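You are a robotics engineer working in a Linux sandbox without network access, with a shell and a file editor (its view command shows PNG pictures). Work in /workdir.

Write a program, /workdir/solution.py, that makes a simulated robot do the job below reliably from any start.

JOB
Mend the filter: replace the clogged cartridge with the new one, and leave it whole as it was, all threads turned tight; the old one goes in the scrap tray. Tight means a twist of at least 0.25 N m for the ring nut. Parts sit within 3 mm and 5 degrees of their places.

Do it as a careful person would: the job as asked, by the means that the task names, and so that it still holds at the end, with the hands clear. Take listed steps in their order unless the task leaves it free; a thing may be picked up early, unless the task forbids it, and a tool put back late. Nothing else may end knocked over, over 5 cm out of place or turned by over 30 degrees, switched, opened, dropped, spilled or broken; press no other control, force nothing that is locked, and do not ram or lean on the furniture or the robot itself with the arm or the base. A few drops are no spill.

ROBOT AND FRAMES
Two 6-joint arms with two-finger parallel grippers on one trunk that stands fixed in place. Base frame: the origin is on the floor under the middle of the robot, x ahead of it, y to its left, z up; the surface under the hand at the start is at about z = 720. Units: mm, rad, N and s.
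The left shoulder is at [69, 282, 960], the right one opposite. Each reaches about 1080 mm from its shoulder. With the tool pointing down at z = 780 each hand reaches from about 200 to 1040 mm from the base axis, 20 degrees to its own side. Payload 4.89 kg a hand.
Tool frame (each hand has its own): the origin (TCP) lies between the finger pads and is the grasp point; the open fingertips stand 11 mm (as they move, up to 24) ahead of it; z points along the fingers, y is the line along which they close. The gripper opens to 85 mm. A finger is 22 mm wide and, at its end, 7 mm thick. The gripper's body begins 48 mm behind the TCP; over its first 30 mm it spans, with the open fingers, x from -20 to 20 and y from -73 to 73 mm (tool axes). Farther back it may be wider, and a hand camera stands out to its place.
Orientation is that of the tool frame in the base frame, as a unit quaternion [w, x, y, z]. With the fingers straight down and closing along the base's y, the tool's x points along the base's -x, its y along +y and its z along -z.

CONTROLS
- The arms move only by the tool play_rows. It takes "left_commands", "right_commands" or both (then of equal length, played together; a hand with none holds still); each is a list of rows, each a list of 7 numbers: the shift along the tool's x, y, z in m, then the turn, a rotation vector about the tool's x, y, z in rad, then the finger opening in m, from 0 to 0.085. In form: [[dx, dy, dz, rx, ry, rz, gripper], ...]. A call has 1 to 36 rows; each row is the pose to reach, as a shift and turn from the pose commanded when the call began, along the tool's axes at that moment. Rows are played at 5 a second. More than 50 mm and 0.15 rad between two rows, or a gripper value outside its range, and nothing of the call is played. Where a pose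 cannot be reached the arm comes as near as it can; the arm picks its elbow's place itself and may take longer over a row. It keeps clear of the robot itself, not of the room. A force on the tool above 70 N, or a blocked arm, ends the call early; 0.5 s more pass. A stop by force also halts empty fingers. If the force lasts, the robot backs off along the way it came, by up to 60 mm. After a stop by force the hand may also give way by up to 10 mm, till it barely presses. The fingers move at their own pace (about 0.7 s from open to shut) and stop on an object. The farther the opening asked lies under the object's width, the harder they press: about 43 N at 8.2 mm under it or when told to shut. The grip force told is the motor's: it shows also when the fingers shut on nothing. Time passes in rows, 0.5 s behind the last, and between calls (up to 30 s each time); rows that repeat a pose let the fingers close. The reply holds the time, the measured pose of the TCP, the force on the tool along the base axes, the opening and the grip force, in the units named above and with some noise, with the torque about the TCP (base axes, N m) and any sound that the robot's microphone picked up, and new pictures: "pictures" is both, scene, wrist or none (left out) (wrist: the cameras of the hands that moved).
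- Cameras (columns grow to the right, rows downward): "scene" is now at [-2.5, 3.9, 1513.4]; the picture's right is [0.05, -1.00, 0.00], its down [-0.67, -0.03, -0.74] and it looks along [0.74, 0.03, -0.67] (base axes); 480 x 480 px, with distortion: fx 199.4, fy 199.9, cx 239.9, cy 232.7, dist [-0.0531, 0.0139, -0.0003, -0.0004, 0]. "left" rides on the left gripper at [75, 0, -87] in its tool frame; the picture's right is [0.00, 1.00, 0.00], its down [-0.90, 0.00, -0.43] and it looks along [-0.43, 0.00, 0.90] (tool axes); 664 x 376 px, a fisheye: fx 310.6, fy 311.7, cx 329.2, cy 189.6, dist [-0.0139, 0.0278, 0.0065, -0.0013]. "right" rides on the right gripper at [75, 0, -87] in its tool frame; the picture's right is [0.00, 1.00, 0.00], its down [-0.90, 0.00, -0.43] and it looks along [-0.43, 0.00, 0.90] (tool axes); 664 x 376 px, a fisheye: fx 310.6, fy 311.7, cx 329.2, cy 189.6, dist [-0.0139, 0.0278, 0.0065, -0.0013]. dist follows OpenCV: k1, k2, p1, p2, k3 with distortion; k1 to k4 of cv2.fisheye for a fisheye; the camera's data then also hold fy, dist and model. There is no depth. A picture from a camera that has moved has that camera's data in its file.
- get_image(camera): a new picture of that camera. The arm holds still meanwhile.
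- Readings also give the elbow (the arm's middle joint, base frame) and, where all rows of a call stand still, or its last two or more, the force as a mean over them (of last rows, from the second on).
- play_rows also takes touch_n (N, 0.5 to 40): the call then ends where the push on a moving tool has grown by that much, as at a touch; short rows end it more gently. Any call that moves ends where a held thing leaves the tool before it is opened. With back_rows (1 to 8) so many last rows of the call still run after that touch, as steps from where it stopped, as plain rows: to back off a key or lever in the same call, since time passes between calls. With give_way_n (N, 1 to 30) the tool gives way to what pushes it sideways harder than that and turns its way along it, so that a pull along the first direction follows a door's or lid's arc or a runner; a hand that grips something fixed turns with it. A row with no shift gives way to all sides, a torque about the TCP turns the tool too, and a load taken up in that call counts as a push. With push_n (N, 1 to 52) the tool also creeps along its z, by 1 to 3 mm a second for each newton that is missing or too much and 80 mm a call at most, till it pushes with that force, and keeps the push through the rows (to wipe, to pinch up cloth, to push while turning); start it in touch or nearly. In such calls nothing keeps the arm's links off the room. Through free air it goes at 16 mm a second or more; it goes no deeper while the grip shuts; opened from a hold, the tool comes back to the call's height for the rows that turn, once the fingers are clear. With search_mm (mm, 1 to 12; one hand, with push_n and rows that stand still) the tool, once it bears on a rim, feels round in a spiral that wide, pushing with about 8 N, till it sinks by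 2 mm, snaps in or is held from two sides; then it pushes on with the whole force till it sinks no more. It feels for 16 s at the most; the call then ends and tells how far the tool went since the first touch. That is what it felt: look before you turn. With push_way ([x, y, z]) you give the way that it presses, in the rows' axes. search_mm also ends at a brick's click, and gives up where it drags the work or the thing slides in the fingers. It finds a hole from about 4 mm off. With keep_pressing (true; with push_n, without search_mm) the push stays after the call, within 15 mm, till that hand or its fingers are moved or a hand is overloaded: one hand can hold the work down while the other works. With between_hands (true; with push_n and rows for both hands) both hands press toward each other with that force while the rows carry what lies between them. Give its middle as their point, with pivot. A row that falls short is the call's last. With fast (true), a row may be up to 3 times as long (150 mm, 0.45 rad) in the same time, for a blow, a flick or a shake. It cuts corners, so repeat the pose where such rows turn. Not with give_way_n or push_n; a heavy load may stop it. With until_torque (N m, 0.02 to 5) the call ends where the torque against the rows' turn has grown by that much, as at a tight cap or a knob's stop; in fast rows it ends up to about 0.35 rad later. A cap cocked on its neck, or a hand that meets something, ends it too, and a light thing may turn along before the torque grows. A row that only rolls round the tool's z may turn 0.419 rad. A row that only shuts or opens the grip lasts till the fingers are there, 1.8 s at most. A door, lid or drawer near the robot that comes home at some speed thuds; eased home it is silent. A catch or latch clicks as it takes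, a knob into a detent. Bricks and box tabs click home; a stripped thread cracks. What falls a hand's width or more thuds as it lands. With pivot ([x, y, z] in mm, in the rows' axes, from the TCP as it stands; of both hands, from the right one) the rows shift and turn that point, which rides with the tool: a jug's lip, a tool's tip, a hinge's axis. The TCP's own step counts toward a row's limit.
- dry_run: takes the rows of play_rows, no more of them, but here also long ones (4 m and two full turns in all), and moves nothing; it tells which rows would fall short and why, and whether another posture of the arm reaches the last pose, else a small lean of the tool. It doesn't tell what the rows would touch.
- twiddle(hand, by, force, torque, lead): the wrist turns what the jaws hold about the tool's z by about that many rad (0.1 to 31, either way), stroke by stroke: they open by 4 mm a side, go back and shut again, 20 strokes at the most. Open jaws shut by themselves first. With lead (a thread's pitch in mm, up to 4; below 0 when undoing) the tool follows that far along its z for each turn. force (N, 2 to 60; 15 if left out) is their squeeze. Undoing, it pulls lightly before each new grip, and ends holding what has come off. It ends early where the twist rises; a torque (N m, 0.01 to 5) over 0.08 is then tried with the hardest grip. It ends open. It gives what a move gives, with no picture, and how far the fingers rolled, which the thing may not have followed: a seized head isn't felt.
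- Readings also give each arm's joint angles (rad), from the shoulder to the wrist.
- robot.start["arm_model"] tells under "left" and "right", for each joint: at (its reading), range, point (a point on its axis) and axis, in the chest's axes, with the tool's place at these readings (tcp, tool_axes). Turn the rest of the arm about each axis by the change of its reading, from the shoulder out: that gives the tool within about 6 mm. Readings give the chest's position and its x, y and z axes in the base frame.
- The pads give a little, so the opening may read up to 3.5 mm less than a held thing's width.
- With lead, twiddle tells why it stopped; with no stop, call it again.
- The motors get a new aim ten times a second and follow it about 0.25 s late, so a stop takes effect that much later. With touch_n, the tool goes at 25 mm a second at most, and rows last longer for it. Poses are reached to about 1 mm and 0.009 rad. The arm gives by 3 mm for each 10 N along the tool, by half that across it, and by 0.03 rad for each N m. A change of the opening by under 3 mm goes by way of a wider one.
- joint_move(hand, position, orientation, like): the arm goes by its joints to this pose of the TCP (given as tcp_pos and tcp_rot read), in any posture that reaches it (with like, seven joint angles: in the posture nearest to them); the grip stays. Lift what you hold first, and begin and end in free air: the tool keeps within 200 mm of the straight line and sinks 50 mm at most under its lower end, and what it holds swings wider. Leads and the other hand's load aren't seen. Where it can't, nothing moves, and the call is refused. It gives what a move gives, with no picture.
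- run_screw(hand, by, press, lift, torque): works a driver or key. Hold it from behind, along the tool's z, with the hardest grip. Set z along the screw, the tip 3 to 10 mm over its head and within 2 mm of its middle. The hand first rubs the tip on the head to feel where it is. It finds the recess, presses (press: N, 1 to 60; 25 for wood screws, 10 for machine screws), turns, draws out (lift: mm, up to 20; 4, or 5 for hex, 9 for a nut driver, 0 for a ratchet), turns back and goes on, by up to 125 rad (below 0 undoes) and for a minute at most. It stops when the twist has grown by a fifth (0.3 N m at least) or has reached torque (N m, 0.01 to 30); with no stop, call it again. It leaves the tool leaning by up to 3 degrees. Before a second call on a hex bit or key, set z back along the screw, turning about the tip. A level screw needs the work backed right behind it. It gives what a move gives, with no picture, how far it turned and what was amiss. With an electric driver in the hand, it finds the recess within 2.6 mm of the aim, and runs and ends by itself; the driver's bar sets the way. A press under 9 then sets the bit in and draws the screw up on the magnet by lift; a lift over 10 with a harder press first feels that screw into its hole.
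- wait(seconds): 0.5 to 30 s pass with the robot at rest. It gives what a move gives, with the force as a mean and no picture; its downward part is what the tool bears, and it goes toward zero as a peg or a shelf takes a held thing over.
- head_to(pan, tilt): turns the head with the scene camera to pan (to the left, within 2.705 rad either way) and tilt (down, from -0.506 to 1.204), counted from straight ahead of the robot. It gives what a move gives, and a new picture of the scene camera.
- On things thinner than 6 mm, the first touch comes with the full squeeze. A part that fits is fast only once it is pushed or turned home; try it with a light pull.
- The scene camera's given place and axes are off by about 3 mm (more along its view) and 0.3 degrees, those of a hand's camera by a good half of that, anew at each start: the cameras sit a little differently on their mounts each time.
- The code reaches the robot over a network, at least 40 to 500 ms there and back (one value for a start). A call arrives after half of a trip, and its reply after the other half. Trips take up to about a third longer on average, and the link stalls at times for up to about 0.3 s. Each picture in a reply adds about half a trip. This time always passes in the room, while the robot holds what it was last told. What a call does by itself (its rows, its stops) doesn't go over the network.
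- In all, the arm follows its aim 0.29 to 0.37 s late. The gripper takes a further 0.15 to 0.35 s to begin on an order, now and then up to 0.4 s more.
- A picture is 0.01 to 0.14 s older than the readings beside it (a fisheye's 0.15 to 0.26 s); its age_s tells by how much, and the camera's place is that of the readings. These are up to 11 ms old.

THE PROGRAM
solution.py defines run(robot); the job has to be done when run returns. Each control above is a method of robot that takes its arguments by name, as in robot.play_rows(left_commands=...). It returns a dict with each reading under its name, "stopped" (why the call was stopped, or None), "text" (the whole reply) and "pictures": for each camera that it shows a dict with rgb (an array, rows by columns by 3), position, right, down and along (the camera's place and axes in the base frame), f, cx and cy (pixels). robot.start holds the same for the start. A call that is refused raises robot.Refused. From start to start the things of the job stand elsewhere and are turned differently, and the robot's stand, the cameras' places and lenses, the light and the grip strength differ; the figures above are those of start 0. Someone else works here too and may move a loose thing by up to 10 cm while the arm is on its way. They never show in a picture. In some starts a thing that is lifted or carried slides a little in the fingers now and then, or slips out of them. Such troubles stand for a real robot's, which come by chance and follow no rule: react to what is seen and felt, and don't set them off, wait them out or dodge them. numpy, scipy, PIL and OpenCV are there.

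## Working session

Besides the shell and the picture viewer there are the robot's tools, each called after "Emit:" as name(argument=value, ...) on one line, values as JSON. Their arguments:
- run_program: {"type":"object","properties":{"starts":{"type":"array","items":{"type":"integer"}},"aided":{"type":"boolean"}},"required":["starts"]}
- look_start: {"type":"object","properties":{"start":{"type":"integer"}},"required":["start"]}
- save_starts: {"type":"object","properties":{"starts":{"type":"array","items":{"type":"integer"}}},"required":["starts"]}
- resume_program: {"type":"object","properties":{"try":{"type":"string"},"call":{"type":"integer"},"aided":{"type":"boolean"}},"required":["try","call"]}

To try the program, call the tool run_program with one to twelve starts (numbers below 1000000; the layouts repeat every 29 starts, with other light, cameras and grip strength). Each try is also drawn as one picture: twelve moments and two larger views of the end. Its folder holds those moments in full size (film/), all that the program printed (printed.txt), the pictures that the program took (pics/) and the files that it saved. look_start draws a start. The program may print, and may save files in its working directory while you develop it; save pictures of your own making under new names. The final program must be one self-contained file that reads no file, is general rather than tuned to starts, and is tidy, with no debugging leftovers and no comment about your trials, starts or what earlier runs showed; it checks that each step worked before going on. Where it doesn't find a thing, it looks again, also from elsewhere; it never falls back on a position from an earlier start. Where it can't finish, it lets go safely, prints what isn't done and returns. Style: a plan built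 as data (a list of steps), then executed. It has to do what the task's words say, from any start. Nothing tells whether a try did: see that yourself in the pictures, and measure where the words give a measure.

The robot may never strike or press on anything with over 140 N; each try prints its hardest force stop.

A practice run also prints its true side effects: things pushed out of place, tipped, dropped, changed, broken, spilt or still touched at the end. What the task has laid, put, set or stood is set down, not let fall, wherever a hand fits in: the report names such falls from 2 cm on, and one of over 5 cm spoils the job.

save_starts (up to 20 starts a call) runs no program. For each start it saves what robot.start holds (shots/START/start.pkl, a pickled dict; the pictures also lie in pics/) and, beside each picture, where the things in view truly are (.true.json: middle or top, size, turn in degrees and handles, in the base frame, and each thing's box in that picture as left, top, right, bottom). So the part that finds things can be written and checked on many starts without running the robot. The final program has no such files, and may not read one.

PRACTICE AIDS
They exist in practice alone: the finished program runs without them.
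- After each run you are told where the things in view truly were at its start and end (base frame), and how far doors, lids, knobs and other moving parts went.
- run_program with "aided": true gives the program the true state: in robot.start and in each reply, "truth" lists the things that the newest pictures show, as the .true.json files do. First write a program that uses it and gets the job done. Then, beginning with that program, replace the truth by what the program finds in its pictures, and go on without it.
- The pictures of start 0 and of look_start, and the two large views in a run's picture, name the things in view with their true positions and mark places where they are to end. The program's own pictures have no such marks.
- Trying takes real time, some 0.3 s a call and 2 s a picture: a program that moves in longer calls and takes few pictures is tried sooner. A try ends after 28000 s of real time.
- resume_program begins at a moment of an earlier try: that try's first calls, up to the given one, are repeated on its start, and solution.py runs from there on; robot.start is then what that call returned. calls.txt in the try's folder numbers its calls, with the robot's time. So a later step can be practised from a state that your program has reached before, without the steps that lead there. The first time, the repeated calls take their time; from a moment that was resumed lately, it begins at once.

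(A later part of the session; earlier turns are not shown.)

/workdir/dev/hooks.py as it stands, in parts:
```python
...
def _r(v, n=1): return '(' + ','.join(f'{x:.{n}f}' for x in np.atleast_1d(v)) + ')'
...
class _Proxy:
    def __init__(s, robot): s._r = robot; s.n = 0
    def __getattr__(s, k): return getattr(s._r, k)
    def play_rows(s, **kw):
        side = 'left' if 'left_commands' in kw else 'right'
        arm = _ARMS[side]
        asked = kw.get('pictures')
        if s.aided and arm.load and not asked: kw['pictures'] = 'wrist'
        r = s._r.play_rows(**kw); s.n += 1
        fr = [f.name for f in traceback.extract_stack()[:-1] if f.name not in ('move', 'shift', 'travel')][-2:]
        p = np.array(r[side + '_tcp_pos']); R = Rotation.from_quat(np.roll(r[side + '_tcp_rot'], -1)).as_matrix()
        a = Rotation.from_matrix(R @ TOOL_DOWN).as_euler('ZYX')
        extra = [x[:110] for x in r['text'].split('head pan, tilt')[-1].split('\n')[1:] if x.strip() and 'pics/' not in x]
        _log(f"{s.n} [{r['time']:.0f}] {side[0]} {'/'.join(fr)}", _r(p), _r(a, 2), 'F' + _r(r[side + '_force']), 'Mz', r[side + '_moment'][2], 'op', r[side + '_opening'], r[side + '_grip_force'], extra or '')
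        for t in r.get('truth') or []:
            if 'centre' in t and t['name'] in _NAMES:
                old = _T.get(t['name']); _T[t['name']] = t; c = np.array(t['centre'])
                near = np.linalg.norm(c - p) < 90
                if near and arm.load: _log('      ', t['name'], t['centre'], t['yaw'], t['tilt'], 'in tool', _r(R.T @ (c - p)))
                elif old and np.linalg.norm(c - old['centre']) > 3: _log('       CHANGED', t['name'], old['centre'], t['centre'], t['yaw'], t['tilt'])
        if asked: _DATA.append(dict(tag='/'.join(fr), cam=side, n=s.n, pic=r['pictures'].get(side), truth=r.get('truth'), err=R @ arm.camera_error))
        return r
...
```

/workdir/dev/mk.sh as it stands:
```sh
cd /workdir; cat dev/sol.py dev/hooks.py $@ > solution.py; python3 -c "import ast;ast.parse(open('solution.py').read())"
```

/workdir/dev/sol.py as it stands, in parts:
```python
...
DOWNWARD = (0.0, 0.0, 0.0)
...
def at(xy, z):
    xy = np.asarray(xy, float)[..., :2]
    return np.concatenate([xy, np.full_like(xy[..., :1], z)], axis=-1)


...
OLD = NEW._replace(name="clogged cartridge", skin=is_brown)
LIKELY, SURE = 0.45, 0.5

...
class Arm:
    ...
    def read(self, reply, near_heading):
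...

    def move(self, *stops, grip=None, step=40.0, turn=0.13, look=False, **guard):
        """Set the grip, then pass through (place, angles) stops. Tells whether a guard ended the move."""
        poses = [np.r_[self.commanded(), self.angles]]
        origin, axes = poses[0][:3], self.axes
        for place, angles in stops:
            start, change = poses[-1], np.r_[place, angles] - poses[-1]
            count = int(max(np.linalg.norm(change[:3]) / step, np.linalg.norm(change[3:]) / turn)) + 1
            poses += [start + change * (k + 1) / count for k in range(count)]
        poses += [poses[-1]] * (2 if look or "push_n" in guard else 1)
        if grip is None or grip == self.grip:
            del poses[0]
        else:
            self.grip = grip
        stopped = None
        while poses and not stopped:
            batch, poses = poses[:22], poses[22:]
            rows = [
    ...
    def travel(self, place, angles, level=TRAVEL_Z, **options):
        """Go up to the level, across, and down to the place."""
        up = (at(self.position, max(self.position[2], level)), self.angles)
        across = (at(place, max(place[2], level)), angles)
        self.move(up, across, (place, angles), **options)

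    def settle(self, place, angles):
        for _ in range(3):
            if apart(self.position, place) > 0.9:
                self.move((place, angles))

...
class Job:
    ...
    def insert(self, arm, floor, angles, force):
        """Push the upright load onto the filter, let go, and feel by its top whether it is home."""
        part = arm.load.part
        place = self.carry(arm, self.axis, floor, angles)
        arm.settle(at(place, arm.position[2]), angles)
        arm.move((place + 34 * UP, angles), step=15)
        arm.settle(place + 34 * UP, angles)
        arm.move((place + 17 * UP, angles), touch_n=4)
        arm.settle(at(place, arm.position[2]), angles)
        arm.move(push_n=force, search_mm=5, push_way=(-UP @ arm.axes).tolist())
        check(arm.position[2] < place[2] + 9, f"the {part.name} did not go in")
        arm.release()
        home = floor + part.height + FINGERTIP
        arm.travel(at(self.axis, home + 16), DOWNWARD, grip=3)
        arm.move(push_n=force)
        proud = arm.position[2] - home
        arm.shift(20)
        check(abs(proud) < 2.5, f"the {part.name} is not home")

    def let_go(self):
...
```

```bash
cd /workdir; python3 - <<'E'
import re
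s=open('dev/hooks.py').read()
s=s.replace("""        extra = [x[:110]""","""        row = np.array(kw[side + '_commands'][-1]); cp, cR = s.cmd.get(side, (arm.position, arm.axes))
        cp, cR = cp + cR @ row[:3] * 1000, cR @ Rotation.from_rotvec(row[3:6]).as_matrix()
        dev = p - cp
        s.cmd[side] = (p, R) if r['stopped'] or 'push_n' in kw else (cp, cR)
        extra = [x[:110]""")
s=s.replace("""_r(p), _r(a, 2), 'F'""","""_r(p), 'd' + _r(dev), _r(a, 2), 'F'""")
s=s.replace("s._r = robot; s.n = 0","s._r = robot; s.n = 0; s.cmd = {}")
open('dev/hooks.py','w').write(s)
s=open('dev/sol.py').read()
s=s.replace("""        arm.travel(at(self.axis, home + 16), DOWNWARD, grip=3)
        arm.move(push_n=force)
        proud = arm.position[2] - home
""","""        arm.travel(at(self.axis, home + 16), DOWNWARD, grip=3)
        arm.settle(at(self.axis, home + 16), DOWNWARD)
        arm.move((at(self.axis, home - 6), DOWNWARD), touch_n=3)
        arm.move(push_n=force, hold=6)
        proud = arm.position[2] - home
""")
s=s.replace("""grip=None, step=40.0, turn=0.13, look=False, **guard):""","""grip=None, step=40.0, turn=0.13, hold=1, look=False, **guard):""")
s=s.replace("""(2 if look or "push_n" in guard else 1)""","""(hold + look)""")
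s=s.replace("""arm.move(push_n=force, search_mm=5,""","""arm.move(hold=2, push_n=force, search_mm=5,""")
s=s.replace("LIKELY, SURE = 0.45, 0.5","LIKELY, SURE = 0.45, 0.55")
open('dev/sol.py','w').write(s)
E
sh dev/mk.sh
```

```text
(no output)
```

Emit:
run_program(starts=[0,1], aided=true)

```text
start 0: the program ran to its end; ended at 635 s after 243 calls; force stops 0; side effects: filter dome is still touched; picture: runs/015_start0/film.png
truly, at the start (base frame, mm): filter dome middle [632.0, 35.0, 812.0], turned -90.0 degrees; new cartridge middle [445.0, 261.0, 754.0], turned -76.0 degrees; ring nut middle [632.0, 35.0, 769.0], turned -90.0 degrees; scrap tray top [557.0, -245.0, 724.0], turned -90.0 degrees; scrap tray middle [557.0, -245.0, 735.0], turned -90.0 degrees; cartridge rack middle [527.0, 275.0, 732.0], turned -123.0 degrees; brass stem middle [532.0, -450.0, 759.0], turned -90.0 degrees; brass stem middle [482.0, -450.0, 759.0], turned -90.0 degrees; air coupling middle [582.0, -450.0, 757.0], turned -90.0 degrees; brass stem middle [432.0, -450.0, 759.0], turned -90.0 degrees; brass stem middle [532.0, -500.0, 759.0], turned -90.0 degrees; exhaust silencer middle [582.0, -500.0, 758.0], turned -90.0 degrees; brass stem middle [482.0, -500.0, 759.0], turned -90.0 degrees; stem rack middle [507.0, -475.0, 733.0], turned -90.0 degrees; yellow lead plug middle [494.0, 569.0, 727.0], turned -146.0 degrees; brass stem middle [432.0, -500.0, 759.0], turned -90.0 degrees
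truly, at the end (base frame, mm): filter dome middle [436.0, 49.0, 752.0], turned -90.0 degrees; new cartridge middle [633.0, 36.0, 801.0], turned -67.0 degrees; ring nut middle [400.0, 49.0, 751.0], turned -86.0 degrees; clogged cartridge middle [561.0, -243.0, 738.0], turned -90.0 degrees; scrap tray top [557.0, -245.0, 724.0], turned -90.0 degrees; cartridge rack middle [527.0, 275.0, 732.0], turned -123.0 degrees; black hose plug middle [444.0, 569.0, 727.0], turned -146.0 degrees; scrap tray middle [557.0, -245.0, 735.0], turned -90.0 degrees; blue hose plug middle [394.0, 569.0, 727.0], turned -146.0 degrees; yellow lead plug middle [494.0, 569.0, 727.0], turned -146.0 degrees; filter leaflet middle [846.0, -59.0, 853.0], turned -83.0 degrees
push the new cartridge home: the left hand was stopped: stopped in row 2 (left hand): the held thing left the tool; the commanded pose is now the measured one
push the new cartridge home: the left hand was stopped: stopped in row 2 (left hand): the held thing left the tool; the commanded pose is now the measured one
push the new cartridge home: the left hand was stopped: stopped in row 2 (left hand): the held thing left the tool; the commanded pose is now the measured one
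put the dome and the nut back: the dome with its ring nut did not go in
put the dome and the nut back: the dome with its ring nut found no rest
put the dome and the nut back: the dome with its ring nut found no rest
put the dome and the nut back: the dome with its ring nut found no rest
put the dome and the nut back: the dome with its ring nut found no rest
let go: the dome with its ring nut found no rest
let go: the dome with its ring nut found no rest
let go: the dome with its ring nut found no rest
let go: the dome with its ring nut found no rest
let go: the dome with its ring nut found no rest
Not done: put the dome and the nut back; turn the ring nut tight; take the hands clear

start 1: the program ran to its end; ended at 515 s after 183 calls; force stops 0; side effects: none; picture: runs/015_start1/film.png
truly, at the start (base frame, mm): filter dome middle [632.0, 85.0, 812.0], turned -90.0 degrees; new cartridge middle [444.0, 285.0, 754.0], turned 171.0 degrees; ring nut middle [632.0, 85.0, 769.0], turned -90.0 degrees; scrap tray top [557.0, -195.0, 724.0], turned -90.0 degrees; scrap tray middle [557.0, -195.0, 735.0], turned -90.0 degrees; cartridge rack middle [461.0, 352.0, 732.0], turned -59.0 degrees; brass stem middle [532.0, -400.0, 759.0], turned -90.0 degrees; air coupling middle [582.0, -400.0, 757.0], turned -90.0 degrees; brass stem middle [482.0, -400.0, 759.0], turned -90.0 degrees; filter leaflet middle [795.0, 129.0, 853.0], turned -86.0 degrees; brass stem middle [432.0, -400.0, 759.0], turned -90.0 degrees; yellow lead plug middle [494.0, 619.0, 727.0], turned -146.0 degrees; exhaust silencer middle [582.0, -450.0, 758.0], turned -90.0 degrees; brass stem middle [532.0, -450.0, 759.0], turned -90.0 degrees; brass stem middle [482.0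, -450.0, 759.0], turned -90.0 degrees; stem rack middle [507.0, -425.0, 733.0], turned -90.0 degrees
truly, at the end (base frame, mm): filter dome middle [632.0, 85.0, 812.0], turned -91.0 degrees; new cartridge middle [632.0, 85.0, 801.0], turned 170.0 degrees; ring nut middle [632.0, 85.0, 769.0], turned -44.0 degrees; clogged cartridge middle [560.0, -199.0, 738.0], turned -90.0 degrees; scrap tray top [557.0, -195.0, 724.0], turned -90.0 degrees; brass stem middle [432.0, -450.0, 759.0], turned -90.0 degrees; brass stem middle [432.0, -400.0, 759.0], turned -90.0 degrees; brass stem middle [482.0, -450.0, 759.0], turned -90.0 degrees; brass stem middle [482.0, -400.0, 759.0], turned -90.0 degrees; brass stem middle [532.0, -450.0, 759.0], turned -90.0 degrees; brass stem middle [532.0, -400.0, 759.0], turned -90.0 degrees; exhaust silencer middle [582.0, -450.0, 758.0], turned -90.0 degrees; stem rack middle [507.0, -425.0, 733.0], turned -90.0 degrees; cartridge rack middle [461.0, 352.0, 732.0], turned -59.0 degrees; air coupling middle [582.0, -400.0, 757.0], turned -90.0 degrees; black hose plug middle [444.0, 619.0, 727.0], turned -146.0 degrees
The filter is mended.
```

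```bash
cd /workdir; grep -n "STEP push" runs/015_start0/log.txt; sed -n '/STEP push/,$p' runs/015_start0/log.txt | cut -c1-215 | head -230
```

```text
135:STEP push the new cartridge home errs (-1.8,0.6,1.2) (-0.8,0.1,1.2) turned 0.00
STEP push the new cartridge home errs (-1.8,0.6,1.2) (-0.8,0.1,1.2) turned 0.00
96 [285] r use/rest (427.8,-430.8,999.1) d(-2.4,-1.5,-0.5) (-0.00,0.00,0.00) F(-0.4,0.6,0.3) Mz 0.02 op 84.9 0.1 
97 [288] l inspect/look_from (427.9,219.4,894.7) d(0.7,-2.6,-1.3) (0.00,0.00,0.00) F(-0.3,-0.4,-0.2) Mz 0.0 op 85.4 0.1 
98 [290] l inspect/look_from (427.5,301.6,894.9) d(0.7,-1.3,-1.4) (0.00,0.00,0.00) F(0.0,-0.3,-0.2) Mz 0.03 op 85.4 0.0 
    FIT new cartridge 2 0.80 (444.50,260.75,757.00,0.00,1.57) err (-0.5,-0.2,-3.0)
99 [294] l take_standing/take (445.4,258.4,823.0) d(1.6,-3.6,-1.9) (0.00,0.00,0.00) F(-0.8,0.3,0.3) Mz 0.0 op 52.4 0.0 
    HOVER new cartridge 0.94 (0.0,0.0)
100 [295] l take/settle (444.3,261.3,824.3) d(1.4,-3.1,-1.1) (0.00,0.00,0.00) F(0.1,-0.5,-0.3) Mz -0.01 op 52.4 0.2 
101 [298] l take_standing/take (444.5,262.5,768.9) d(1.4,-1.3,-0.7) (0.00,0.00,0.00) F(0.8,0.4,-0.5) Mz -0.03 op 52.4 0.1 
102 [301] l take_standing/take (444.6,262.4,768.9) d(1.5,-1.4,-0.7) (0.00,0.00,0.00) F(0.1,0.5,-0.7) Mz 0.04 op 27.0 42.3 
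103 [303] l take_standing/take (443.2,262.3,792.8) d(0.1,-1.5,-0.8) (0.00,0.00,0.00) F(0.1,-0.3,-0.1) Mz 0.0 op 27.0 42.1 
       new cartridge [443.0, 262.0, 778.0] -75.0 0 in tool (0.2,-0.3,14.8)
104 [305] l take_standing/take (443.0,260.1,874.1) d(-0.1,-3.7,-1.0) (0.00,0.00,0.00) F(0.1,0.3,0.4) Mz 0.03 op 27.0 42.2 
       new cartridge [443.0, 260.0, 859.0] -75.0 0 in tool (0.0,-0.1,15.1)
105 [308] l insert/carry (631.2,37.1,875.0) d(-1.0,-1.5,-0.4) (0.00,0.00,0.00) F(0.1,0.2,0.0) Mz -0.02 op 26.7 42.4 
       new cartridge [631.0, 37.0, 858.0] -75.0 0 in tool (0.2,-0.1,17.0)
106 [310] l insert/settle (633.3,35.3,876.0) d(0.2,-1.1,0.6) (0.00,0.00,0.00) F(-1.0,-0.8,0.6) Mz -0.01 op 26.7 42.6 
       new cartridge [633.0, 35.0, 859.0] -75.0 0 in tool (0.3,-0.3,17.0)
107 [311] l insert/settle (632.3,34.2,874.0) d(0.4,-1.8,-0.4) (0.00,0.00,0.00) F(1.0,0.5,0.1) Mz 0.01 op 26.7 42.2 
       new cartridge [633.0, 34.0, 857.0] -75.0 0 in tool (-0.7,-0.2,17.0)
108 [313] l fit_new_cartridge/insert (632.1,36.4,851.9) d(0.4,-0.3,-0.9) (0.00,0.00,0.00) F(0.6,-0.3,-0.9) Mz 0.01 op 26.7 42.1 
       new cartridge [632.0, 36.0, 835.0] -75.0 0 in tool (0.1,-0.4,16.9)
109 [314] l insert/settle (632.2,34.3,853.0) d(0.4,-0.8,-0.3) (0.00,0.00,0.00) F(-0.8,-0.5,0.7) Mz -0.01 op 26.7 42.6 
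       new cartridge [632.0, 34.0, 836.0] -75.0 0 in tool (0.2,-0.3,17.0)
110 [316] l fit_new_cartridge/insert (633.2,35.5,834.3) d(1.5,-0.2,-1.4) (0.00,0.00,0.00) F(-0.3,0.3,-0.5) Mz 0.0 op 26.7 42.1 
       new cartridge [633.0, 35.0, 817.0] -75.0 0 in tool (0.2,-0.5,17.3)
111 [317] l insert/settle (631.9,33.6,835.1) d(1.3,-1.5,-0.6) (0.00,0.00,0.00) F(1.0,-0.1,-0.4) Mz 0.0 op 26.7 41.5 
       new cartridge [632.0, 34.0, 818.0] -75.0 0 in tool (-0.1,0.4,17.1)
112 [318] l insert/settle (632.0,34.5,834.2) d(1.2,-1.9,-0.7) (0.00,0.00,0.00) F(0.5,0.4,-0.4) Mz 0.01 op 26.7 42.0 
       new cartridge [632.0, 35.0, 817.0] -75.0 0 in tool (0.0,0.5,17.2)
113 [323] l fit_new_cartridge/insert (631.8,35.0,818.1) d(1.0,-1.4,-16.8) (0.00,0.00,0.00) F(-1.0,0.2,2.2) Mz 0.02 op 26.7 42.2 ['heard: snap', 'stopped in row 2 (left hand): it sank and bears again, or is held from
       new cartridge [632.0, 35.0, 801.0] -75.0 0 in tool (-0.3,-0.0,17.1)
114 [325] l insert/release (631.8,35.0,818.1) d(0.0,0.0,0.0) (0.00,0.00,0.00) F(-0.5,-0.5,0.1) Mz -0.02 op 49.7 0.0 
115 [326] l insert/release (631.2,33.8,889.9) d(-0.6,-1.2,-5.1) (0.00,0.00,0.00) F(-0.4,0.0,0.2) Mz -0.02 op 49.7 0.1 
116 [329] l fit_new_cartridge/insert (633.6,34.9,878.4) d(1.0,-1.2,-1.7) (0.00,0.00,0.00) F(0.7,0.1,0.2) Mz -0.01 op 2.8 0.1 
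117 [330] l insert/settle (632.5,35.8,875.5) d(1.5,-0.2,-1.2) (0.00,0.00,0.00) F(0.1,0.7,-0.1) Mz -0.02 op 2.8 0.0 
118 [332] l insert/settle (632.0,34.8,875.0) d(1.4,-0.3,-1.2) (0.00,-0.01,-0.01) F(-0.3,-0.1,-0.6) Mz 0.04 op 2.8 0.1 
119 [333] l fit_new_cartridge/insert (630.7,35.1,859.3) d(0.1,-0.2,5.1) (-0.00,-0.00,0.00) F(0.4,0.4,1.2) Mz 0.01 op 2.8 0.1 ['stopped in row 2 (left hand): the force on the tool changed by as much as was asked; the
120 [335] l fit_new_cartridge/insert (631.0,34.6,859.1) d(0.3,-0.5,-0.2) (0.00,-0.00,0.00) F(-4.1,1.9,22.2) Mz 0.0 op 0.1 5.2 
121 [336] l fit_new_cartridge/insert (631.3,34.8,862.0) d(0.3,0.2,-17.1) (-0.00,-0.00,0.00) F(0.6,-0.5,0.5) Mz 0.01 op 2.9 0.1 ['stopped in row 2 (left hand): the held thing left the tool; the commanded pose is now 
SETBACK Setback('the left hand was stopped: stopped in row 2 (left hand): the held thing left the tool; the commanded pose is now the measured one')
122 [338] l attempt/let_go (631.3,33.7,896.5) d(0.0,-1.1,1.5) (-0.00,-0.00,0.00) F(-0.3,-0.5,-0.3) Mz 0.0 op 18.0 0.0 
123 [342] l inspect/look_from (616.7,-4.0,895.2) d(-0.3,0.0,1.7) (-0.00,-0.00,0.00) F(-0.4,-0.4,-0.6) Mz -0.04 op 85.2 0.0 
124 [344] l inspect/look_from (616.2,73.0,891.0) d(-1.1,-1.9,-2.1) (0.00,0.01,0.00) F(0.6,0.3,0.6) Mz -0.03 op 85.2 0.1 
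    FIT new cartridge 2 0.63 (632.01,35.13,803.75,0.00,1.57) err (0.0,0.1,-3.2)
125 [347] l take_standing/take (631.9,36.2,873.8) d(-1.3,-0.7,1.3) (0.00,-0.00,0.00) F(-0.4,0.6,0.1) Mz 0.0 op 52.3 0.1 
    HOVER new cartridge 0.71 (3.0,0.0)
126 [349] l take/settle (633.0,35.5,869.6) d(-0.3,-0.4,0.6) (-0.00,0.01,-0.00) F(-0.2,0.4,-0.2) Mz 0.0 op 52.3 0.1 
127 [350] l take/settle (632.1,35.4,870.8) d(-0.2,-0.1,1.2) (0.00,-0.01,0.00) F(-0.5,0.2,-0.6) Mz 0.0 op 52.3 0.1 
128 [353] l take_standing/take (631.5,35.3,815.0) d(-0.8,0.1,0.9) (-0.00,0.00,-0.00) F(0.0,0.2,0.0) Mz -0.01 op 52.3 0.1 
129 [356] l take_standing/take (631.5,35.1,815.2) d(-0.8,-0.1,1.1) (-0.00,0.00,-0.00) F(-0.1,0.5,0.1) Mz 0.02 op 26.8 42.0 
130 [358] l take_standing/take (632.3,34.9,837.8) d(0.1,-0.3,-0.3) (-0.00,0.00,-0.00) F(0.3,-0.3,-0.8) Mz 0.01 op 26.8 42.5 ['heard: pop']
       new cartridge [633.0, 35.0, 823.0] -75.0 0 in tool (-0.8,0.1,14.8)
131 [359] l take_standing/take (632.5,33.8,873.0) d(0.5,-1.3,0.2) (-0.00,0.00,-0.00) F(0.9,-0.5,-0.3) Mz 0.02 op 26.8 42.1 
       new cartridge [633.0, 34.0, 858.0] -75.0 0 in tool (-0.6,0.2,15.0)
132 [361] l insert/carry (631.5,35.7,874.0) d(0.6,-0.5,0.2) (0.00,-0.00,-0.00) F(0.4,-0.3,0.5) Mz -0.01 op 26.8 42.3 
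       new cartridge [632.0, 36.0, 859.0] -75.0 0 in tool (-0.4,0.3,15.0)
133 [363] l fit_new_cartridge/insert (630.2,36.0,851.5) d(-0.7,0.6,-0.3) (0.00,0.00,0.01) F(0.3,-0.6,0.0) Mz -0.02 op 26.8 42.3 
       new cartridge [631.0, 36.0, 837.0] -75.0 0 in tool (-0.9,-0.1,14.5)
134 [364] l insert/settle (631.5,34.9,851.6) d(-0.6,0.6,-0.7) (0.00,-0.01,-0.00) F(0.5,-0.5,0.0) Mz 0.02 op 26.8 42.7 
       new cartridge [632.0, 35.0, 837.0] -75.0 1 in tool (-0.4,0.2,14.6)
135 [366] l fit_new_cartridge/insert (631.3,34.2,834.7) d(-0.7,-0.1,-1.0) (0.00,0.00,0.00) F(-0.4,-0.2,-0.5) Mz 0.01 op 26.8 42.2 
       new cartridge [632.0, 34.0, 820.0] -75.0 0 in tool (-0.8,-0.3,14.7)
136 [370] l fit_new_cartridge/insert (631.7,34.9,815.2) d(-0.3,0.6,-20.5) (0.00,0.01,0.00) F(-0.2,0.4,1.6) Mz 0.01 op 26.8 42.5 ['heard: snap', 'stopped in row 2 (left hand): it sank and bears again, or is held from
       new cartridge [632.0, 35.0, 801.0] -75.0 0 in tool (-0.4,0.0,14.2)
137 [372] l insert/release (631.7,34.9,815.1) d(0.0,0.0,-0.1) (0.00,0.00,0.00) F(-0.1,-0.1,0.4) Mz 0.03 op 49.7 0.0 
138 [374] l insert/release (631.3,34.3,894.6) d(-0.6,-0.6,-0.5) (0.00,0.01,0.00) F(0.0,0.0,-1.2) Mz 0.0 op 49.7 0.0 
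139 [376] l fit_new_cartridge/insert (633.5,35.8,875.4) d(0.9,0.3,-0.1) (-0.00,-0.00,0.00) F(-0.3,-0.1,0.1) Mz -0.02 op 3.9 0.1 
140 [377] l insert/settle (631.7,34.4,874.9) d(0.6,-0.2,-0.2) (-0.00,0.00,-0.01) F(0.1,0.1,-0.2) Mz -0.03 op 3.9 0.0 
141 [379] l fit_new_cartridge/insert (632.0,34.4,859.2) d(0.6,-0.7,6.0) (-0.00,-0.00,0.01) F(0.1,0.0,0.6) Mz 0.01 op 2.3 1.6 ['stopped in row 2 (left hand): the force on the tool changed by as much as was asked; the
142 [381] l fit_new_cartridge/insert (632.6,34.1,859.0) d(0.6,-0.3,-0.2) (-0.00,-0.00,0.00) F(-3.2,0.9,20.6) Mz 0.04 op 0.1 6.4 
143 [382] l fit_new_cartridge/insert (630.2,35.1,865.1) d(-2.4,1.0,-13.9) (-0.00,-0.00,0.01) F(-0.3,-0.1,-0.1) Mz 0.04 op 2.5 0.2 ['stopped in row 2 (left hand): the held thing left the tool; the commanded pose is n
SETBACK Setback('the left hand was stopped: stopped in row 2 (left hand): the held thing left the tool; the commanded pose is now the measured one')
144 [384] l attempt/let_go (630.0,35.0,895.6) d(-0.2,-0.1,0.6) (-0.00,-0.00,0.01) F(-0.2,-0.5,-0.6) Mz -0.01 op 17.5 0.1 
145 [387] l inspect/look_from (617.9,-5.5,893.9) d(0.7,-0.5,-0.5) (0.00,-0.00,-0.00) F(0.3,0.1,0.7) Mz -0.03 op 85.3 0.0 
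146 [390] l inspect/look_from (615.9,73.7,897.5) d(-0.4,-1.6,1.7) (0.00,0.01,0.00) F(0.5,0.0,0.6) Mz 0.01 op 85.3 0.1 
    FIT new cartridge 2 0.61 (632.01,34.88,803.00,0.00,1.57) err (0.0,-0.1,-4.0)
147 [393] l take_standing/take (634.5,36.2,867.6) d(1.9,-0.4,-0.2) (-0.00,-0.00,0.00) F(1.0,-0.5,-0.2) Mz -0.01 op 52.4 0.0 
    HOVER new cartridge 0.69 (-3.0,0.0)
148 [394] l take/settle (631.9,34.3,869.8) d(1.8,-1.0,0.1) (-0.00,-0.00,0.00) F(-0.1,1.2,0.7) Mz 0.0 op 52.4 0.1 
149 [397] l take_standing/take (629.4,35.6,812.0) d(-0.8,-0.0,-2.4) (0.00,-0.00,-0.01) F(0.4,-0.3,-0.6) Mz -0.01 op 52.4 0.0 
150 [400] l take_standing/take (629.4,35.2,812.3) d(-0.8,-0.4,-2.1) (0.00,-0.00,-0.01) F(-0.4,-3.3,-1.0) Mz -0.03 op 27.0 42.0 
151 [402] l take_standing/take (629.8,34.8,838.0) d(-0.4,-0.7,-0.4) (0.00,-0.00,-0.01) F(0.2,-0.1,0.0) Mz 0.0 op 27.0 42.8 ['heard: pop']
       new cartridge [632.0, 35.0, 826.0] -75.0 0 in tool (-2.2,0.3,12.0)
152 [403] l take_standing/take (630.7,36.9,873.1) d(0.4,1.5,-0.8) (0.00,-0.00,-0.01) F(0.5,-0.9,0.1) Mz 0.01 op 27.0 42.4 
       new cartridge [633.0, 37.0, 862.0] -75.0 0 in tool (-2.3,0.2,11.1)
153 [405] l insert/carry (629.9,34.6,872.8) d(0.9,1.2,0.1) (0.00,0.01,0.00) F(-0.1,-0.6,-0.4) Mz 0.01 op 27.0 42.3 
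       new cartridge [632.0, 35.0, 861.0] -75.0 1 in tool (-2.2,0.4,11.8)
154 [407] l fit_new_cartridge/insert (628.9,33.7,849.1) d(0.2,0.0,-0.6) (-0.00,-0.00,0.00) F(0.6,-0.8,-1.0) Mz 0.03 op 27.0 42.5 
       new cartridge [631.0, 34.0, 837.0] -75.0 0 in tool (-2.1,0.3,12.1)
155 [408] l insert/settle (628.9,34.7,849.9) d(-0.3,-0.1,-0.6) (-0.00,-0.00,0.00) F(-0.4,0.0,0.7) Mz 0.03 op 27.0 42.5 
       new cartridge [631.0, 35.0, 838.0] -75.0 0 in tool (-2.1,0.3,11.9)
156 [410] l fit_new_cartridge/insert (629.7,34.5,834.1) d(-0.1,-0.4,0.7) (0.00,-0.00,-0.01) F(-0.1,0.6,-0.4) Mz -0.01 op 27.0 41.6 
       new cartridge [632.0, 34.0, 823.0] -75.0 0 in tool (-2.3,-0.4,11.1)
157 [414] l fit_new_cartridge/insert (629.4,34.9,812.2) d(-0.4,-0.0,-21.2) (0.00,-0.01,-0.00) F(0.6,0.6,3.0) Mz 0.01 op 27.0 43.1 ['heard: snap', 'stopped in row 2 (left hand): it sank and bears again, or is held fr
       new cartridge [632.0, 35.0, 801.0] -75.0 0 in tool (-2.5,0.1,11.2)
158 [416] l insert/release (629.4,34.9,812.3) d(0.0,0.0,0.1) (0.00,-0.01,-0.00) F(0.6,-1.2,-0.8) Mz -0.01 op 49.4 0.1 
159 [418] l insert/release (628.5,35.2,896.0) d(-0.9,0.3,1.1) (0.00,-0.01,-0.00) F(0.3,-0.1,0.2) Mz 0.01 op 49.4 0.1 
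160 [421] l fit_new_cartridge/insert (631.6,35.1,874.8) d(-1.3,0.5,0.9) (0.00,0.00,0.01) F(0.0,-0.6,0.5) Mz -0.02 op 2.8 0.1 
161 [423] l fit_new_cartridge/insert (632.8,33.7,859.1) d(-0.5,-0.5,7.0) (-0.00,0.00,-0.00) F(-0.5,1.1,0.0) Mz 0.03 op 2.8 0.0 ['stopped in row 2 (left hand): the force on the tool changed by as much as was asked; t
162 [425] l fit_new_cartridge/insert (633.2,34.0,858.8) d(0.4,0.3,-0.3) (0.00,-0.00,-0.00) F(-2.8,3.0,20.5) Mz 0.01 op 0.2 5.7 
163 [426] l fit_new_cartridge/insert (632.8,34.1,866.4) d(-0.4,0.1,-12.4) (-0.00,0.00,-0.00) F(0.2,0.7,0.4) Mz -0.02 op 2.3 0.1 ['stopped in row 2 (left hand): the held thing left the tool; the commanded pose is now
SETBACK Setback('the left hand was stopped: stopped in row 2 (left hand): the held thing left the tool; the commanded pose is now the measured one')
164 [428] l attempt/let_go (633.3,33.3,894.6) d(0.5,-0.8,-0.4) (-0.00,0.00,-0.00) F(-0.7,1.4,-0.8) Mz -0.02 op 17.1 0.0 
165 [431] l inspect/look_from (618.0,-4.0,896.1) d(1.5,0.3,0.7) (0.00,0.00,-0.00) F(-0.4,-0.1,-0.2) Mz 0.01 op 84.9 0.1 
166 [433] l inspect/look_from (616.6,74.2,894.7) d(1.1,-0.4,0.2) (0.00,0.00,0.01) F(-0.9,-0.7,0.1) Mz -0.02 op 84.9 0.0 
    FIT new cartridge 2 0.62 (631.51,34.88,803.75,0.00,1.57) err (-0.5,-0.1,-3.2)
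167 [437] l take_standing/take (630.0,35.7,871.7) d(-0.4,0.6,1.5) (0.00,0.00,-0.00) F(0.0,-0.5,-0.5) Mz -0.02 op 52.1 0.1 
    HOVER new cartridge 0.71 (3.0,0.0)
168 [438] l take/settle (631.7,34.8,869.6) d(-0.2,0.5,0.9) (0.00,0.00,-0.00) F(-1.3,0.1,0.5) Mz -0.01 op 52.1 0.1 
169 [441] l take_standing/take (631.2,37.0,815.4) d(-0.6,2.4,1.0) (0.00,0.00,0.01) F(-0.5,-0.4,0.7) Mz 0.01 op 52.1 0.0 
170 [444] l take_standing/take (631.4,35.3,816.2) d(-0.4,0.7,1.8) (-0.00,-0.00,0.00) F(0.4,-4.9,0.5) Mz 0.05 op 27.2 41.6 
171 [446] l take_standing/take (631.4,34.2,839.6) d(-0.4,-0.3,1.2) (0.00,0.00,0.01) F(-0.2,-0.4,0.4) Mz -0.03 op 26.6 42.1 ['heard: pop']
       new cartridge [632.0, 34.0, 824.0] -75.0 0 in tool (-0.6,-0.3,15.6)
172 [447] l take_standing/take (631.6,35.0,872.6) d(-0.2,0.4,-0.5) (0.00,0.00,0.01) F(0.0,0.5,-0.4) Mz -0.03 op 26.6 42.1 
       new cartridge [632.0, 35.0, 857.0] -75.0 0 in tool (-0.4,-0.1,15.6)
173 [449] l insert/carry (632.3,34.9,876.4) d(0.2,0.4,0.8) (0.00,-0.00,0.00) F(-0.5,0.5,-0.3) Mz 0.02 op 26.6 42.1 
       new cartridge [633.0, 35.0, 861.0] -75.0 1 in tool (-0.7,0.1,15.4)
174 [451] l fit_new_cartridge/insert (631.2,35.1,853.2) d(-0.5,0.7,1.0) (-0.00,-0.00,0.00) F(-0.4,0.3,-1.1) Mz 0.0 op 26.6 42.8 
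       new cartridge [632.0, 35.0, 838.0] -75.0 1 in tool (-0.8,-0.1,15.2)
175 [452] l fit_new_cartridge/insert (631.1,35.9,834.5) d(-1.3,1.8,-0.4) (0.00,-0.00,0.00) F(-0.7,0.6,-0.6) Mz 0.01 op 26.6 42.2 
       new cartridge [632.0, 36.0, 819.0] -75.0 1 in tool (-0.9,0.1,15.5)
176 [454] l insert/settle (632.9,34.2,834.4) d(-0.3,1.1,-0.5) (0.00,0.01,0.00) F(-1.2,1.2,-0.4) Mz -0.03 op 26.6 42.0 
       new cartridge [634.0, 34.0, 819.0] -75.0 1 in tool (-1.2,-0.2,15.4)
177 [455] l insert/settle (632.7,35.3,834.5) d(0.4,1.5,-0.5) (0.00,-0.00,0.00) F(-0.3,0.2,-0.2) Mz 0.01 op 26.6 42.0 
       new cartridge [634.0, 35.0, 819.0] -75.0 0 in tool (-1.3,-0.3,15.5)
178 [460] l fit_new_cartridge/insert (631.8,35.1,816.3) d(-0.5,1.3,-18.7) (-0.00,-0.00,-0.00) F(-0.3,1.4,1.9) Mz 0.02 op 26.6 42.0 ['heard: snap', 'stopped in row 2 (left hand): it sank and bears again, or is held f
       new cartridge [633.0, 35.0, 801.0] -75.0 1 in tool (-1.1,-0.0,15.3)
179 [462] l insert/release (631.8,35.1,816.3) d(0.0,0.0,0.0) (-0.00,-0.00,-0.00) F(-1.1,-0.1,0.7) Mz 0.01 op 49.5 0.0 
180 [463] l insert/release (631.1,33.2,897.5) d(-0.7,-1.9,2.5) (-0.00,-0.01,-0.00) F(0.2,-0.1,-0.6) Mz 0.01 op 49.5 0.1 
181 [466] l fit_new_cartridge/insert (632.0,35.2,874.4) d(-0.7,-1.6,1.9) (-0.00,0.01,-0.00) F(0.6,-1.1,0.1) Mz 0.0 op 3.7 0.1 
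182 [468] l fit_new_cartridge/insert (632.1,35.0,859.5) d(-0.7,-1.5,8.4) (0.00,0.01,0.01) F(-1.1,0.6,0.2) Mz -0.04 op 3.7 0.0 ['stopped in row 2 (left hand): the force on the tool changed by as much as was asked; th
183 [470] l fit_new_cartridge/insert (633.4,37.5,860.5) d(1.3,2.5,1.0) (0.00,0.00,0.01) F(-4.0,7.3,21.3) Mz 0.01 op 2.9 3.3 
184 [471] l fit_new_cartridge/insert (631.3,36.5,870.2) d(-2.1,-1.0,-10.3) (0.00,0.01,0.01) F(0.8,0.4,-0.3) Mz 0.0 op 2.2 0.0 
STEP put the dome and the nut back errs (-1.8,0.6,1.2) (-0.8,0.1,1.2) turned 0.00
185 [475] l use/rest (431.9,428.6,1002.2) d(0.1,-1.4,-10.8) (-0.00,-0.00,-0.00) F(-1.4,0.4,-0.2) Mz 0.01 op 2.2 0.1 
186 [478] r inspect/look_from (457.5,-140.7,894.2) d(-3.2,-3.3,-0.9) (-0.00,0.00,0.00) F(-0.9,0.0,-0.2) Mz 0.02 op 84.9 0.0 
187 [480] r inspect/look_from (456.4,-55.6,897.1) d(-3.9,-0.3,1.4) (0.01,0.00,0.00) F(0.2,0.4,0.3) Mz 0.02 op 84.9 0.0 
    FIT dome with its ring nut 2 0.87 (472.52,-98.82,730.75,0.00,1.57) err (0.5,-0.8,1.8)
188 [483] r take_dome/take (472.6,-99.0,833.5) d(-3.9,-0.3,-0.3) (-0.00,-0.00,-0.00) F(-0.2,0.5,0.0) Mz -0.05 op 70.8 0.0 
    HOVER dome with its ring nut 1.03 (0.0,0.0)
189 [487] r take_dome/take (474.5,-99.7,781.2) d(-2.1,-1.2,0.9) (0.01,0.00,-0.00) F(0.1,-0.4,0.4) Mz 0.05 op 70.8 0.1 
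190 [488] r take_dome/take (474.5,-99.7,781.3) d(-2.1,-1.2,1.0) (0.01,0.00,-0.00) F(0.5,0.4,-0.2) Mz 0.0 op 39.9 35.5 
191 [490] r take_dome/take (472.7,-99.1,803.6) d(-3.8,-0.6,-0.7) (0.01,-0.00,-0.00) F(1.4,-1.0,1.3) Mz 0.01 op 39.9 36.2 
       filter dome [470.0, -99.0, 762.0] -90.0 0 in tool (2.8,0.1,41.6)
       ring nut [471.0, -99.0, 729.0] -39.0 0 in tool (1.8,0.1,74.6)
192 [493] r take_dome/take (471.1,-97.9,920.3) d(-5.2,0.6,0.0) (0.01,0.00,-0.00) F(-1.0,-0.2,-2.0) Mz -0.03 op 39.9 36.3 
       filter dome [469.0, -98.0, 878.0] -90.0 0 in tool (2.1,-0.0,42.3)
       ring nut [470.0, -98.0, 836.0] -39.0 0 in tool (1.1,0.1,84.3)
193 [496] r insert/carry (636.1,31.4,922.6) d(-3.8,-1.9,0.4) (-0.00,-0.00,0.00) F(-0.8,-0.2,-0.7) Mz 0.03 op 39.9 36.4 
       filter dome [622.0, 31.0, 884.0] -89.0 31 in tool (14.2,-0.6,38.6)
       CHANGED new cartridge [632.0, 33.0, 801.0] [634.0, 36.0, 802.0] -75.0 4
       ring nut [601.0, 30.0, 853.0] -49.0 38 in tool (35.2,-1.8,69.5)
194 [497] r insert/settle (634.5,34.9,921.3) d(-3.3,-1.8,-0.9) (-0.00,0.00,0.00) F(-1.3,-0.1,-1.7) Mz 0.01 op 39.9 36.0 
       filter dome [620.0, 35.0, 883.0] -89.0 32 in tool (14.3,-0.0,38.4)
       ring nut [598.0, 34.0, 850.0] -48.0 36 in tool (36.2,-1.2,71.4)
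195 [500] r refit_dome/insert (634.6,36.9,872.1) d(-3.1,0.4,5.9) (0.01,-0.01,-0.01) F(0.4,-2.8,10.7) Mz -0.01 op 39.0 42.8 
       filter dome [609.0, 36.0, 854.0] -89.0 87 in tool (25.7,-0.6,18.0)
       new cartridge [631.0, 36.0, 801.0] -77.0 3 in tool (4.0,-0.3,71.1)
       ring nut [567.0, 36.0, 851.0] -83.0 85 in tool (67.7,-0.3,20.7)
196 [501] r insert/settle (634.2,34.7,871.9) d(-2.9,0.6,9.3) (-0.01,-0.00,0.01) F(1.4,-0.7,15.6) Mz -0.01 op 39.0 42.8 
       filter dome [609.0, 35.0, 854.0] -90.0 87 in tool (25.3,0.0,17.8)
       new cartridge [631.0, 35.0, 801.0] -77.0 2 in tool (3.5,-0.3,70.9)
       ring nut [567.0, 35.0, 851.0] -83.0 85 in tool (67.3,-0.3,20.6)
197 [502] r refit_dome/insert (633.9,35.0,871.6) d(-3.1,0.9,27.9) (-0.01,-0.01,0.01) F(0.1,-0.7,0.1) Mz -0.01 op 39.0 42.5 ['stopped in row 1 (right hand): the force on the tool changed by as much as was asked; the 
       filter dome [608.0, 35.0, 855.0] -90.0 88 in tool (26.0,-0.3,16.4)
       new cartridge [631.0, 35.0, 801.0] -77.0 1 in tool (3.5,-0.6,70.6)
       ring nut [567.0, 36.0, 852.0] -83.0 85 in tool (67.1,0.4,19.1)
198 [520] r refit_dome/insert (635.5,38.9,871.9) d(1.6,3.9,0.3) (-0.01,0.01,0.01) F(-3.3,-0.6,7.4) Mz -0.01 op 39.0 43.2 
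       filter dome [610.0, 39.0, 856.0] -90.0 90 in tool (25.4,-0.2,16.1)
       new cartridge [633.0, 36.0, 801.0] -67.0 3 in tool (2.1,-3.5,70.9)
       ring nut [570.0, 40.0, 855.0] -81.0 83 in tool (65.4,0.6,17.3)
SETBACK Setback('the dome with its ring nut did not go in')
199 [521] r attempt/let_go (635.4,38.4,918.1) d(-0.1,-0.5,-3.4) (-0.01,0.00,0.01) F(0.9,-0.3,-2.4) Mz 0.0 op 39.0 43.0 
       filter dome [609.0, 39.0, 902.0] -90.0 90 in tool (26.4,0.3,16.2)
       ring nut [570.0, 39.0, 901.0] -80.0 82 in tool (65.4,0.1,17.2)
200 [524] r free_spot/look_from (473.2,-101.7,959.6) d(0.8,-1.9,-3.4) (0.00,0.00,0.00) F(1.1,0.5,-2.9) Mz -0.01 op 39.0 42.8 
       filter dome [447.0, -102.0, 944.0] -90.0 90 in tool (26.1,-0.3,15.7)
       ring nut [408.0, -102.0, 942.0] -80.0 82 in tool (65.1,-0.1,17.9)
201 [527] r put_down/carry (462.1,49.3,921.1) d(-0.2,-1.4,-2.6) (0.00,0.00,-0.01) F(0.5,-0.5,-2.0) Mz 0.04 op 39.0 43.0 
       filter dome [436.0, 49.0, 905.0] -90.0 90 in tool (26.1,-0.1,16.2)
       ring nut [398.0, 49.0, 904.0] -79.0 81 in tool (64.1,0.1,17.2)
202 [529] r put_aside/put_down (462.9,52.1,809.1) d(0.1,1.5,-2.8) (-0.00,-0.01,0.00) F(0.3,-0.2,-2.3) Mz 0.02 op 39.0 42.7 
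       filter dome [437.0, 52.0, 793.0] -90.0 89 in tool (26.0,-0.3,15.9)
       ring nut [398.0, 52.0, 791.0] -79.0 81 in tool (65.0,-0.4,17.7)
203 [532] r put_aside/put_down (461.3,47.6,769.2) d(-0.7,0.4,-2.9) (-0.00,0.00,0.00) F(-0.4,-0.2,-1.9) Mz 0.0 op 39.0 42.6 
       filter dome [435.0, 48.0, 753.0] -90.0 90 in tool (26.3,0.3,16.3)
       ring nut [396.0, 48.0, 751.0] -80.0 82 in tool (65.3,0.1,18.3)
204 [535] r attempt/let_go (462.4,45.6,919.5) d(0.1,-1.9,-4.7) (-0.00,0.00,0.00) F(-0.2,0.6,-2.1) Mz -0.03 op 39.0 42.3 
       filter dome [437.0, 46.0, 903.0] -90.0 90 in tool (25.4,0.3,16.6)
       ring nut [398.0, 46.0, 902.0] -80.0 81 in tool (64.4,0.1,17.6)
205 [537] r free_spot/look_from (471.6,-100.5,961.5) d(-0.4,-2.4,-3.5) (0.01,0.00,-0.01) F(0.0,0.2,-2.0) Mz 0.03 op 39.0 42.9 
       filter dome [446.0, -101.0, 945.0] -90.0 90 in tool (25.6,-0.2,16.5)
       ring nut [407.0, -101.0, 944.0] -79.0 81 in tool (64.6,0.0,17.5)
206 [540] r put_down/carry (464.5,49.4,923.2) d(-1.0,-0.5,-2.7) (0.00,-0.00,0.00) F(-0.5,-0.3,-2.5) Mz 0.0 op 39.0 43.1 
       filter dome [439.0, 49.0, 907.0] -90.0 90 in tool (25.5,-0.3,16.2)
       ring nut [400.0, 49.0, 905.0] -79.0 81 in tool (64.5,-0.2,18.2)
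207 [542] r put_aside/put_down (464.9,47.7,809.1) d(0.0,-0.4,-2.1) (-0.01,-0.00,0.00) F(-0.1,-0.3,-2.0) Mz 0.01 op 39.0 42.8 
       filter dome [439.0, 48.0, 793.0] -90.0 90 in tool (25.9,0.1,16.0)
       ring nut [400.0, 48.0, 791.0] -81.0 81 in tool (64.9,-0.2,18.0)
208 [545] r put_aside/put_down (466.5,47.7,768.8) d(2.4,0.0,-2.6) (0.00,0.00,-0.01) F(0.1,0.1,-1.4) Mz -0.01 op 39.0 42.0 
       filter dome [441.0, 47.0, 753.0] -90.0 90 in tool (25.4,-0.6,15.9)
       ring nut [402.0, 47.0, 751.0] -81.0 82 in tool (64.4,-0.5,18.1)
209 [548] r attempt/let_go (465.1,47.2,919.5) d(1.0,0.5,-4.5) (0.00,0.00,-0.01) F(0.0,-0.2,-2.0) Mz -0.05 op 39.0 42.8 
       filter dome [439.0, 47.0, 903.0] -90.0 90 in tool (26.1,-0.0,16.6)
       ring nut [401.0, 47.0, 902.0] -81.0 81 in tool (64.1,0.0,17.6)
210 [550] r free_spot/look_from (469.3,-96.6,959.7) d(-0.9,4.3,-3.9) (0.00,-0.00,0.00) F(0.6,-0.2,-2.6) Mz -0.03 op 39.0 42.8 
       filter dome [444.0, -96.0, 943.0] -90.0 90 in tool (25.3,0.6,16.7)
       ring nut [405.0, -96.0, 942.0] -81.0 81 in tool (64.3,0.7,17.6)
211 [553] r put_down/carry (432.8,-249.8,923.9) d(3.0,-0.6,-0.2) (-0.00,0.00,0.00) F(0.8,-0.6,-1.9) Mz 0.03 op 39.0 43.6 
       filter dome [407.0, -250.0, 908.0] -90.0 90 in tool (25.8,-0.3,15.9)
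       ring nut [368.0, -249.0, 906.0] -81.0 81 in tool (64.8,0.5,17.9)
212 [555] r put_aside/put_down (429.5,-245.2,808.3) d(2.8,-0.7,-1.2) (-0.00,0.00,0.00) F(-0.3,-0.1,-1.1) Mz 0.02 op 39.0 42.8 
       filter dome [404.0, -245.0, 792.0] -90.0 90 in tool (25.5,0.1,16.3)
       ring nut [365.0, -245.0, 790.0] -81.0 81 in tool (64.5,-0.1,18.3)
213 [558] r put_aside/put_down (429.6,-245.1,769.7) d(2.4,-0.4,-0.8) (0.00,-0.00,0.00) F(0.0,-0.2,-2.5) Mz 0.01 op 39.0 42.8 
       filter dome [404.0, -245.0, 753.0] -90.0 90 in tool (25.6,0.2,16.7)
       ring nut [365.0, -245.0, 752.0] -80.0 81 in tool (64.6,0.3,17.7)
214 [561] r attempt/let_go (428.3,-245.3,920.5) d(0.5,-0.9,-1.6) (0.00,-0.00,0.00) F(0.0,-0.3,-2.0) Mz 0.03 op 39.0 42.6 
       filter dome [403.0, -245.0, 904.0] -90.0 90 in tool (25.3,0.4,16.5)
       ring nut [364.0, -245.0, 903.0] -81.0 81 in tool (64.3,0.5,17.5)
215 [563] r free_spot/look_from (471.8,-102.8,958.6) d(-0.4,-3.5,-2.6) (0.00,-0.00,-0.00) F(-0.1,0.2,-1.8) Mz -0.01 op 39.0 43.0 
       filter dome [446.0, -103.0, 942.0] -90.0 90 in tool (25.8,-0.0,16.5)
       ring nut [407.0, -103.0, 941.0] -80.0 81 in tool (64.8,0.1,17.5)
216 [566] r put_down/carry (463.0,48.9,921.7) d(1.2,0.4,-2.6) (-0.01,0.00,0.00) F(-0.5,0.3,-1.6) Mz 0.01 op 39.0 43.0 
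       filter dome [437.0, 49.0, 905.0] -90.0 90 in tool (26.0,-0.1,16.7)
       ring nut [399.0, 49.0, 904.0] -81.0 81 in tool (64.0,-0.3,17.7)
217 [568] r put_aside/put_down (458.0,42.2,809.1) d(-0.6,-2.5,-2.8) (0.00,0.00,-0.00) F(0.6,0.1,-1.3) Mz 0.0 op 39.0 43.0 
       filter dome [432.0, 42.0, 793.0] -90.0 90 in tool (26.0,-0.1,16.1)
       ring nut [393.0, 42.0, 791.0] -81.0 81 in tool (65.0,0.1,18.1)
```

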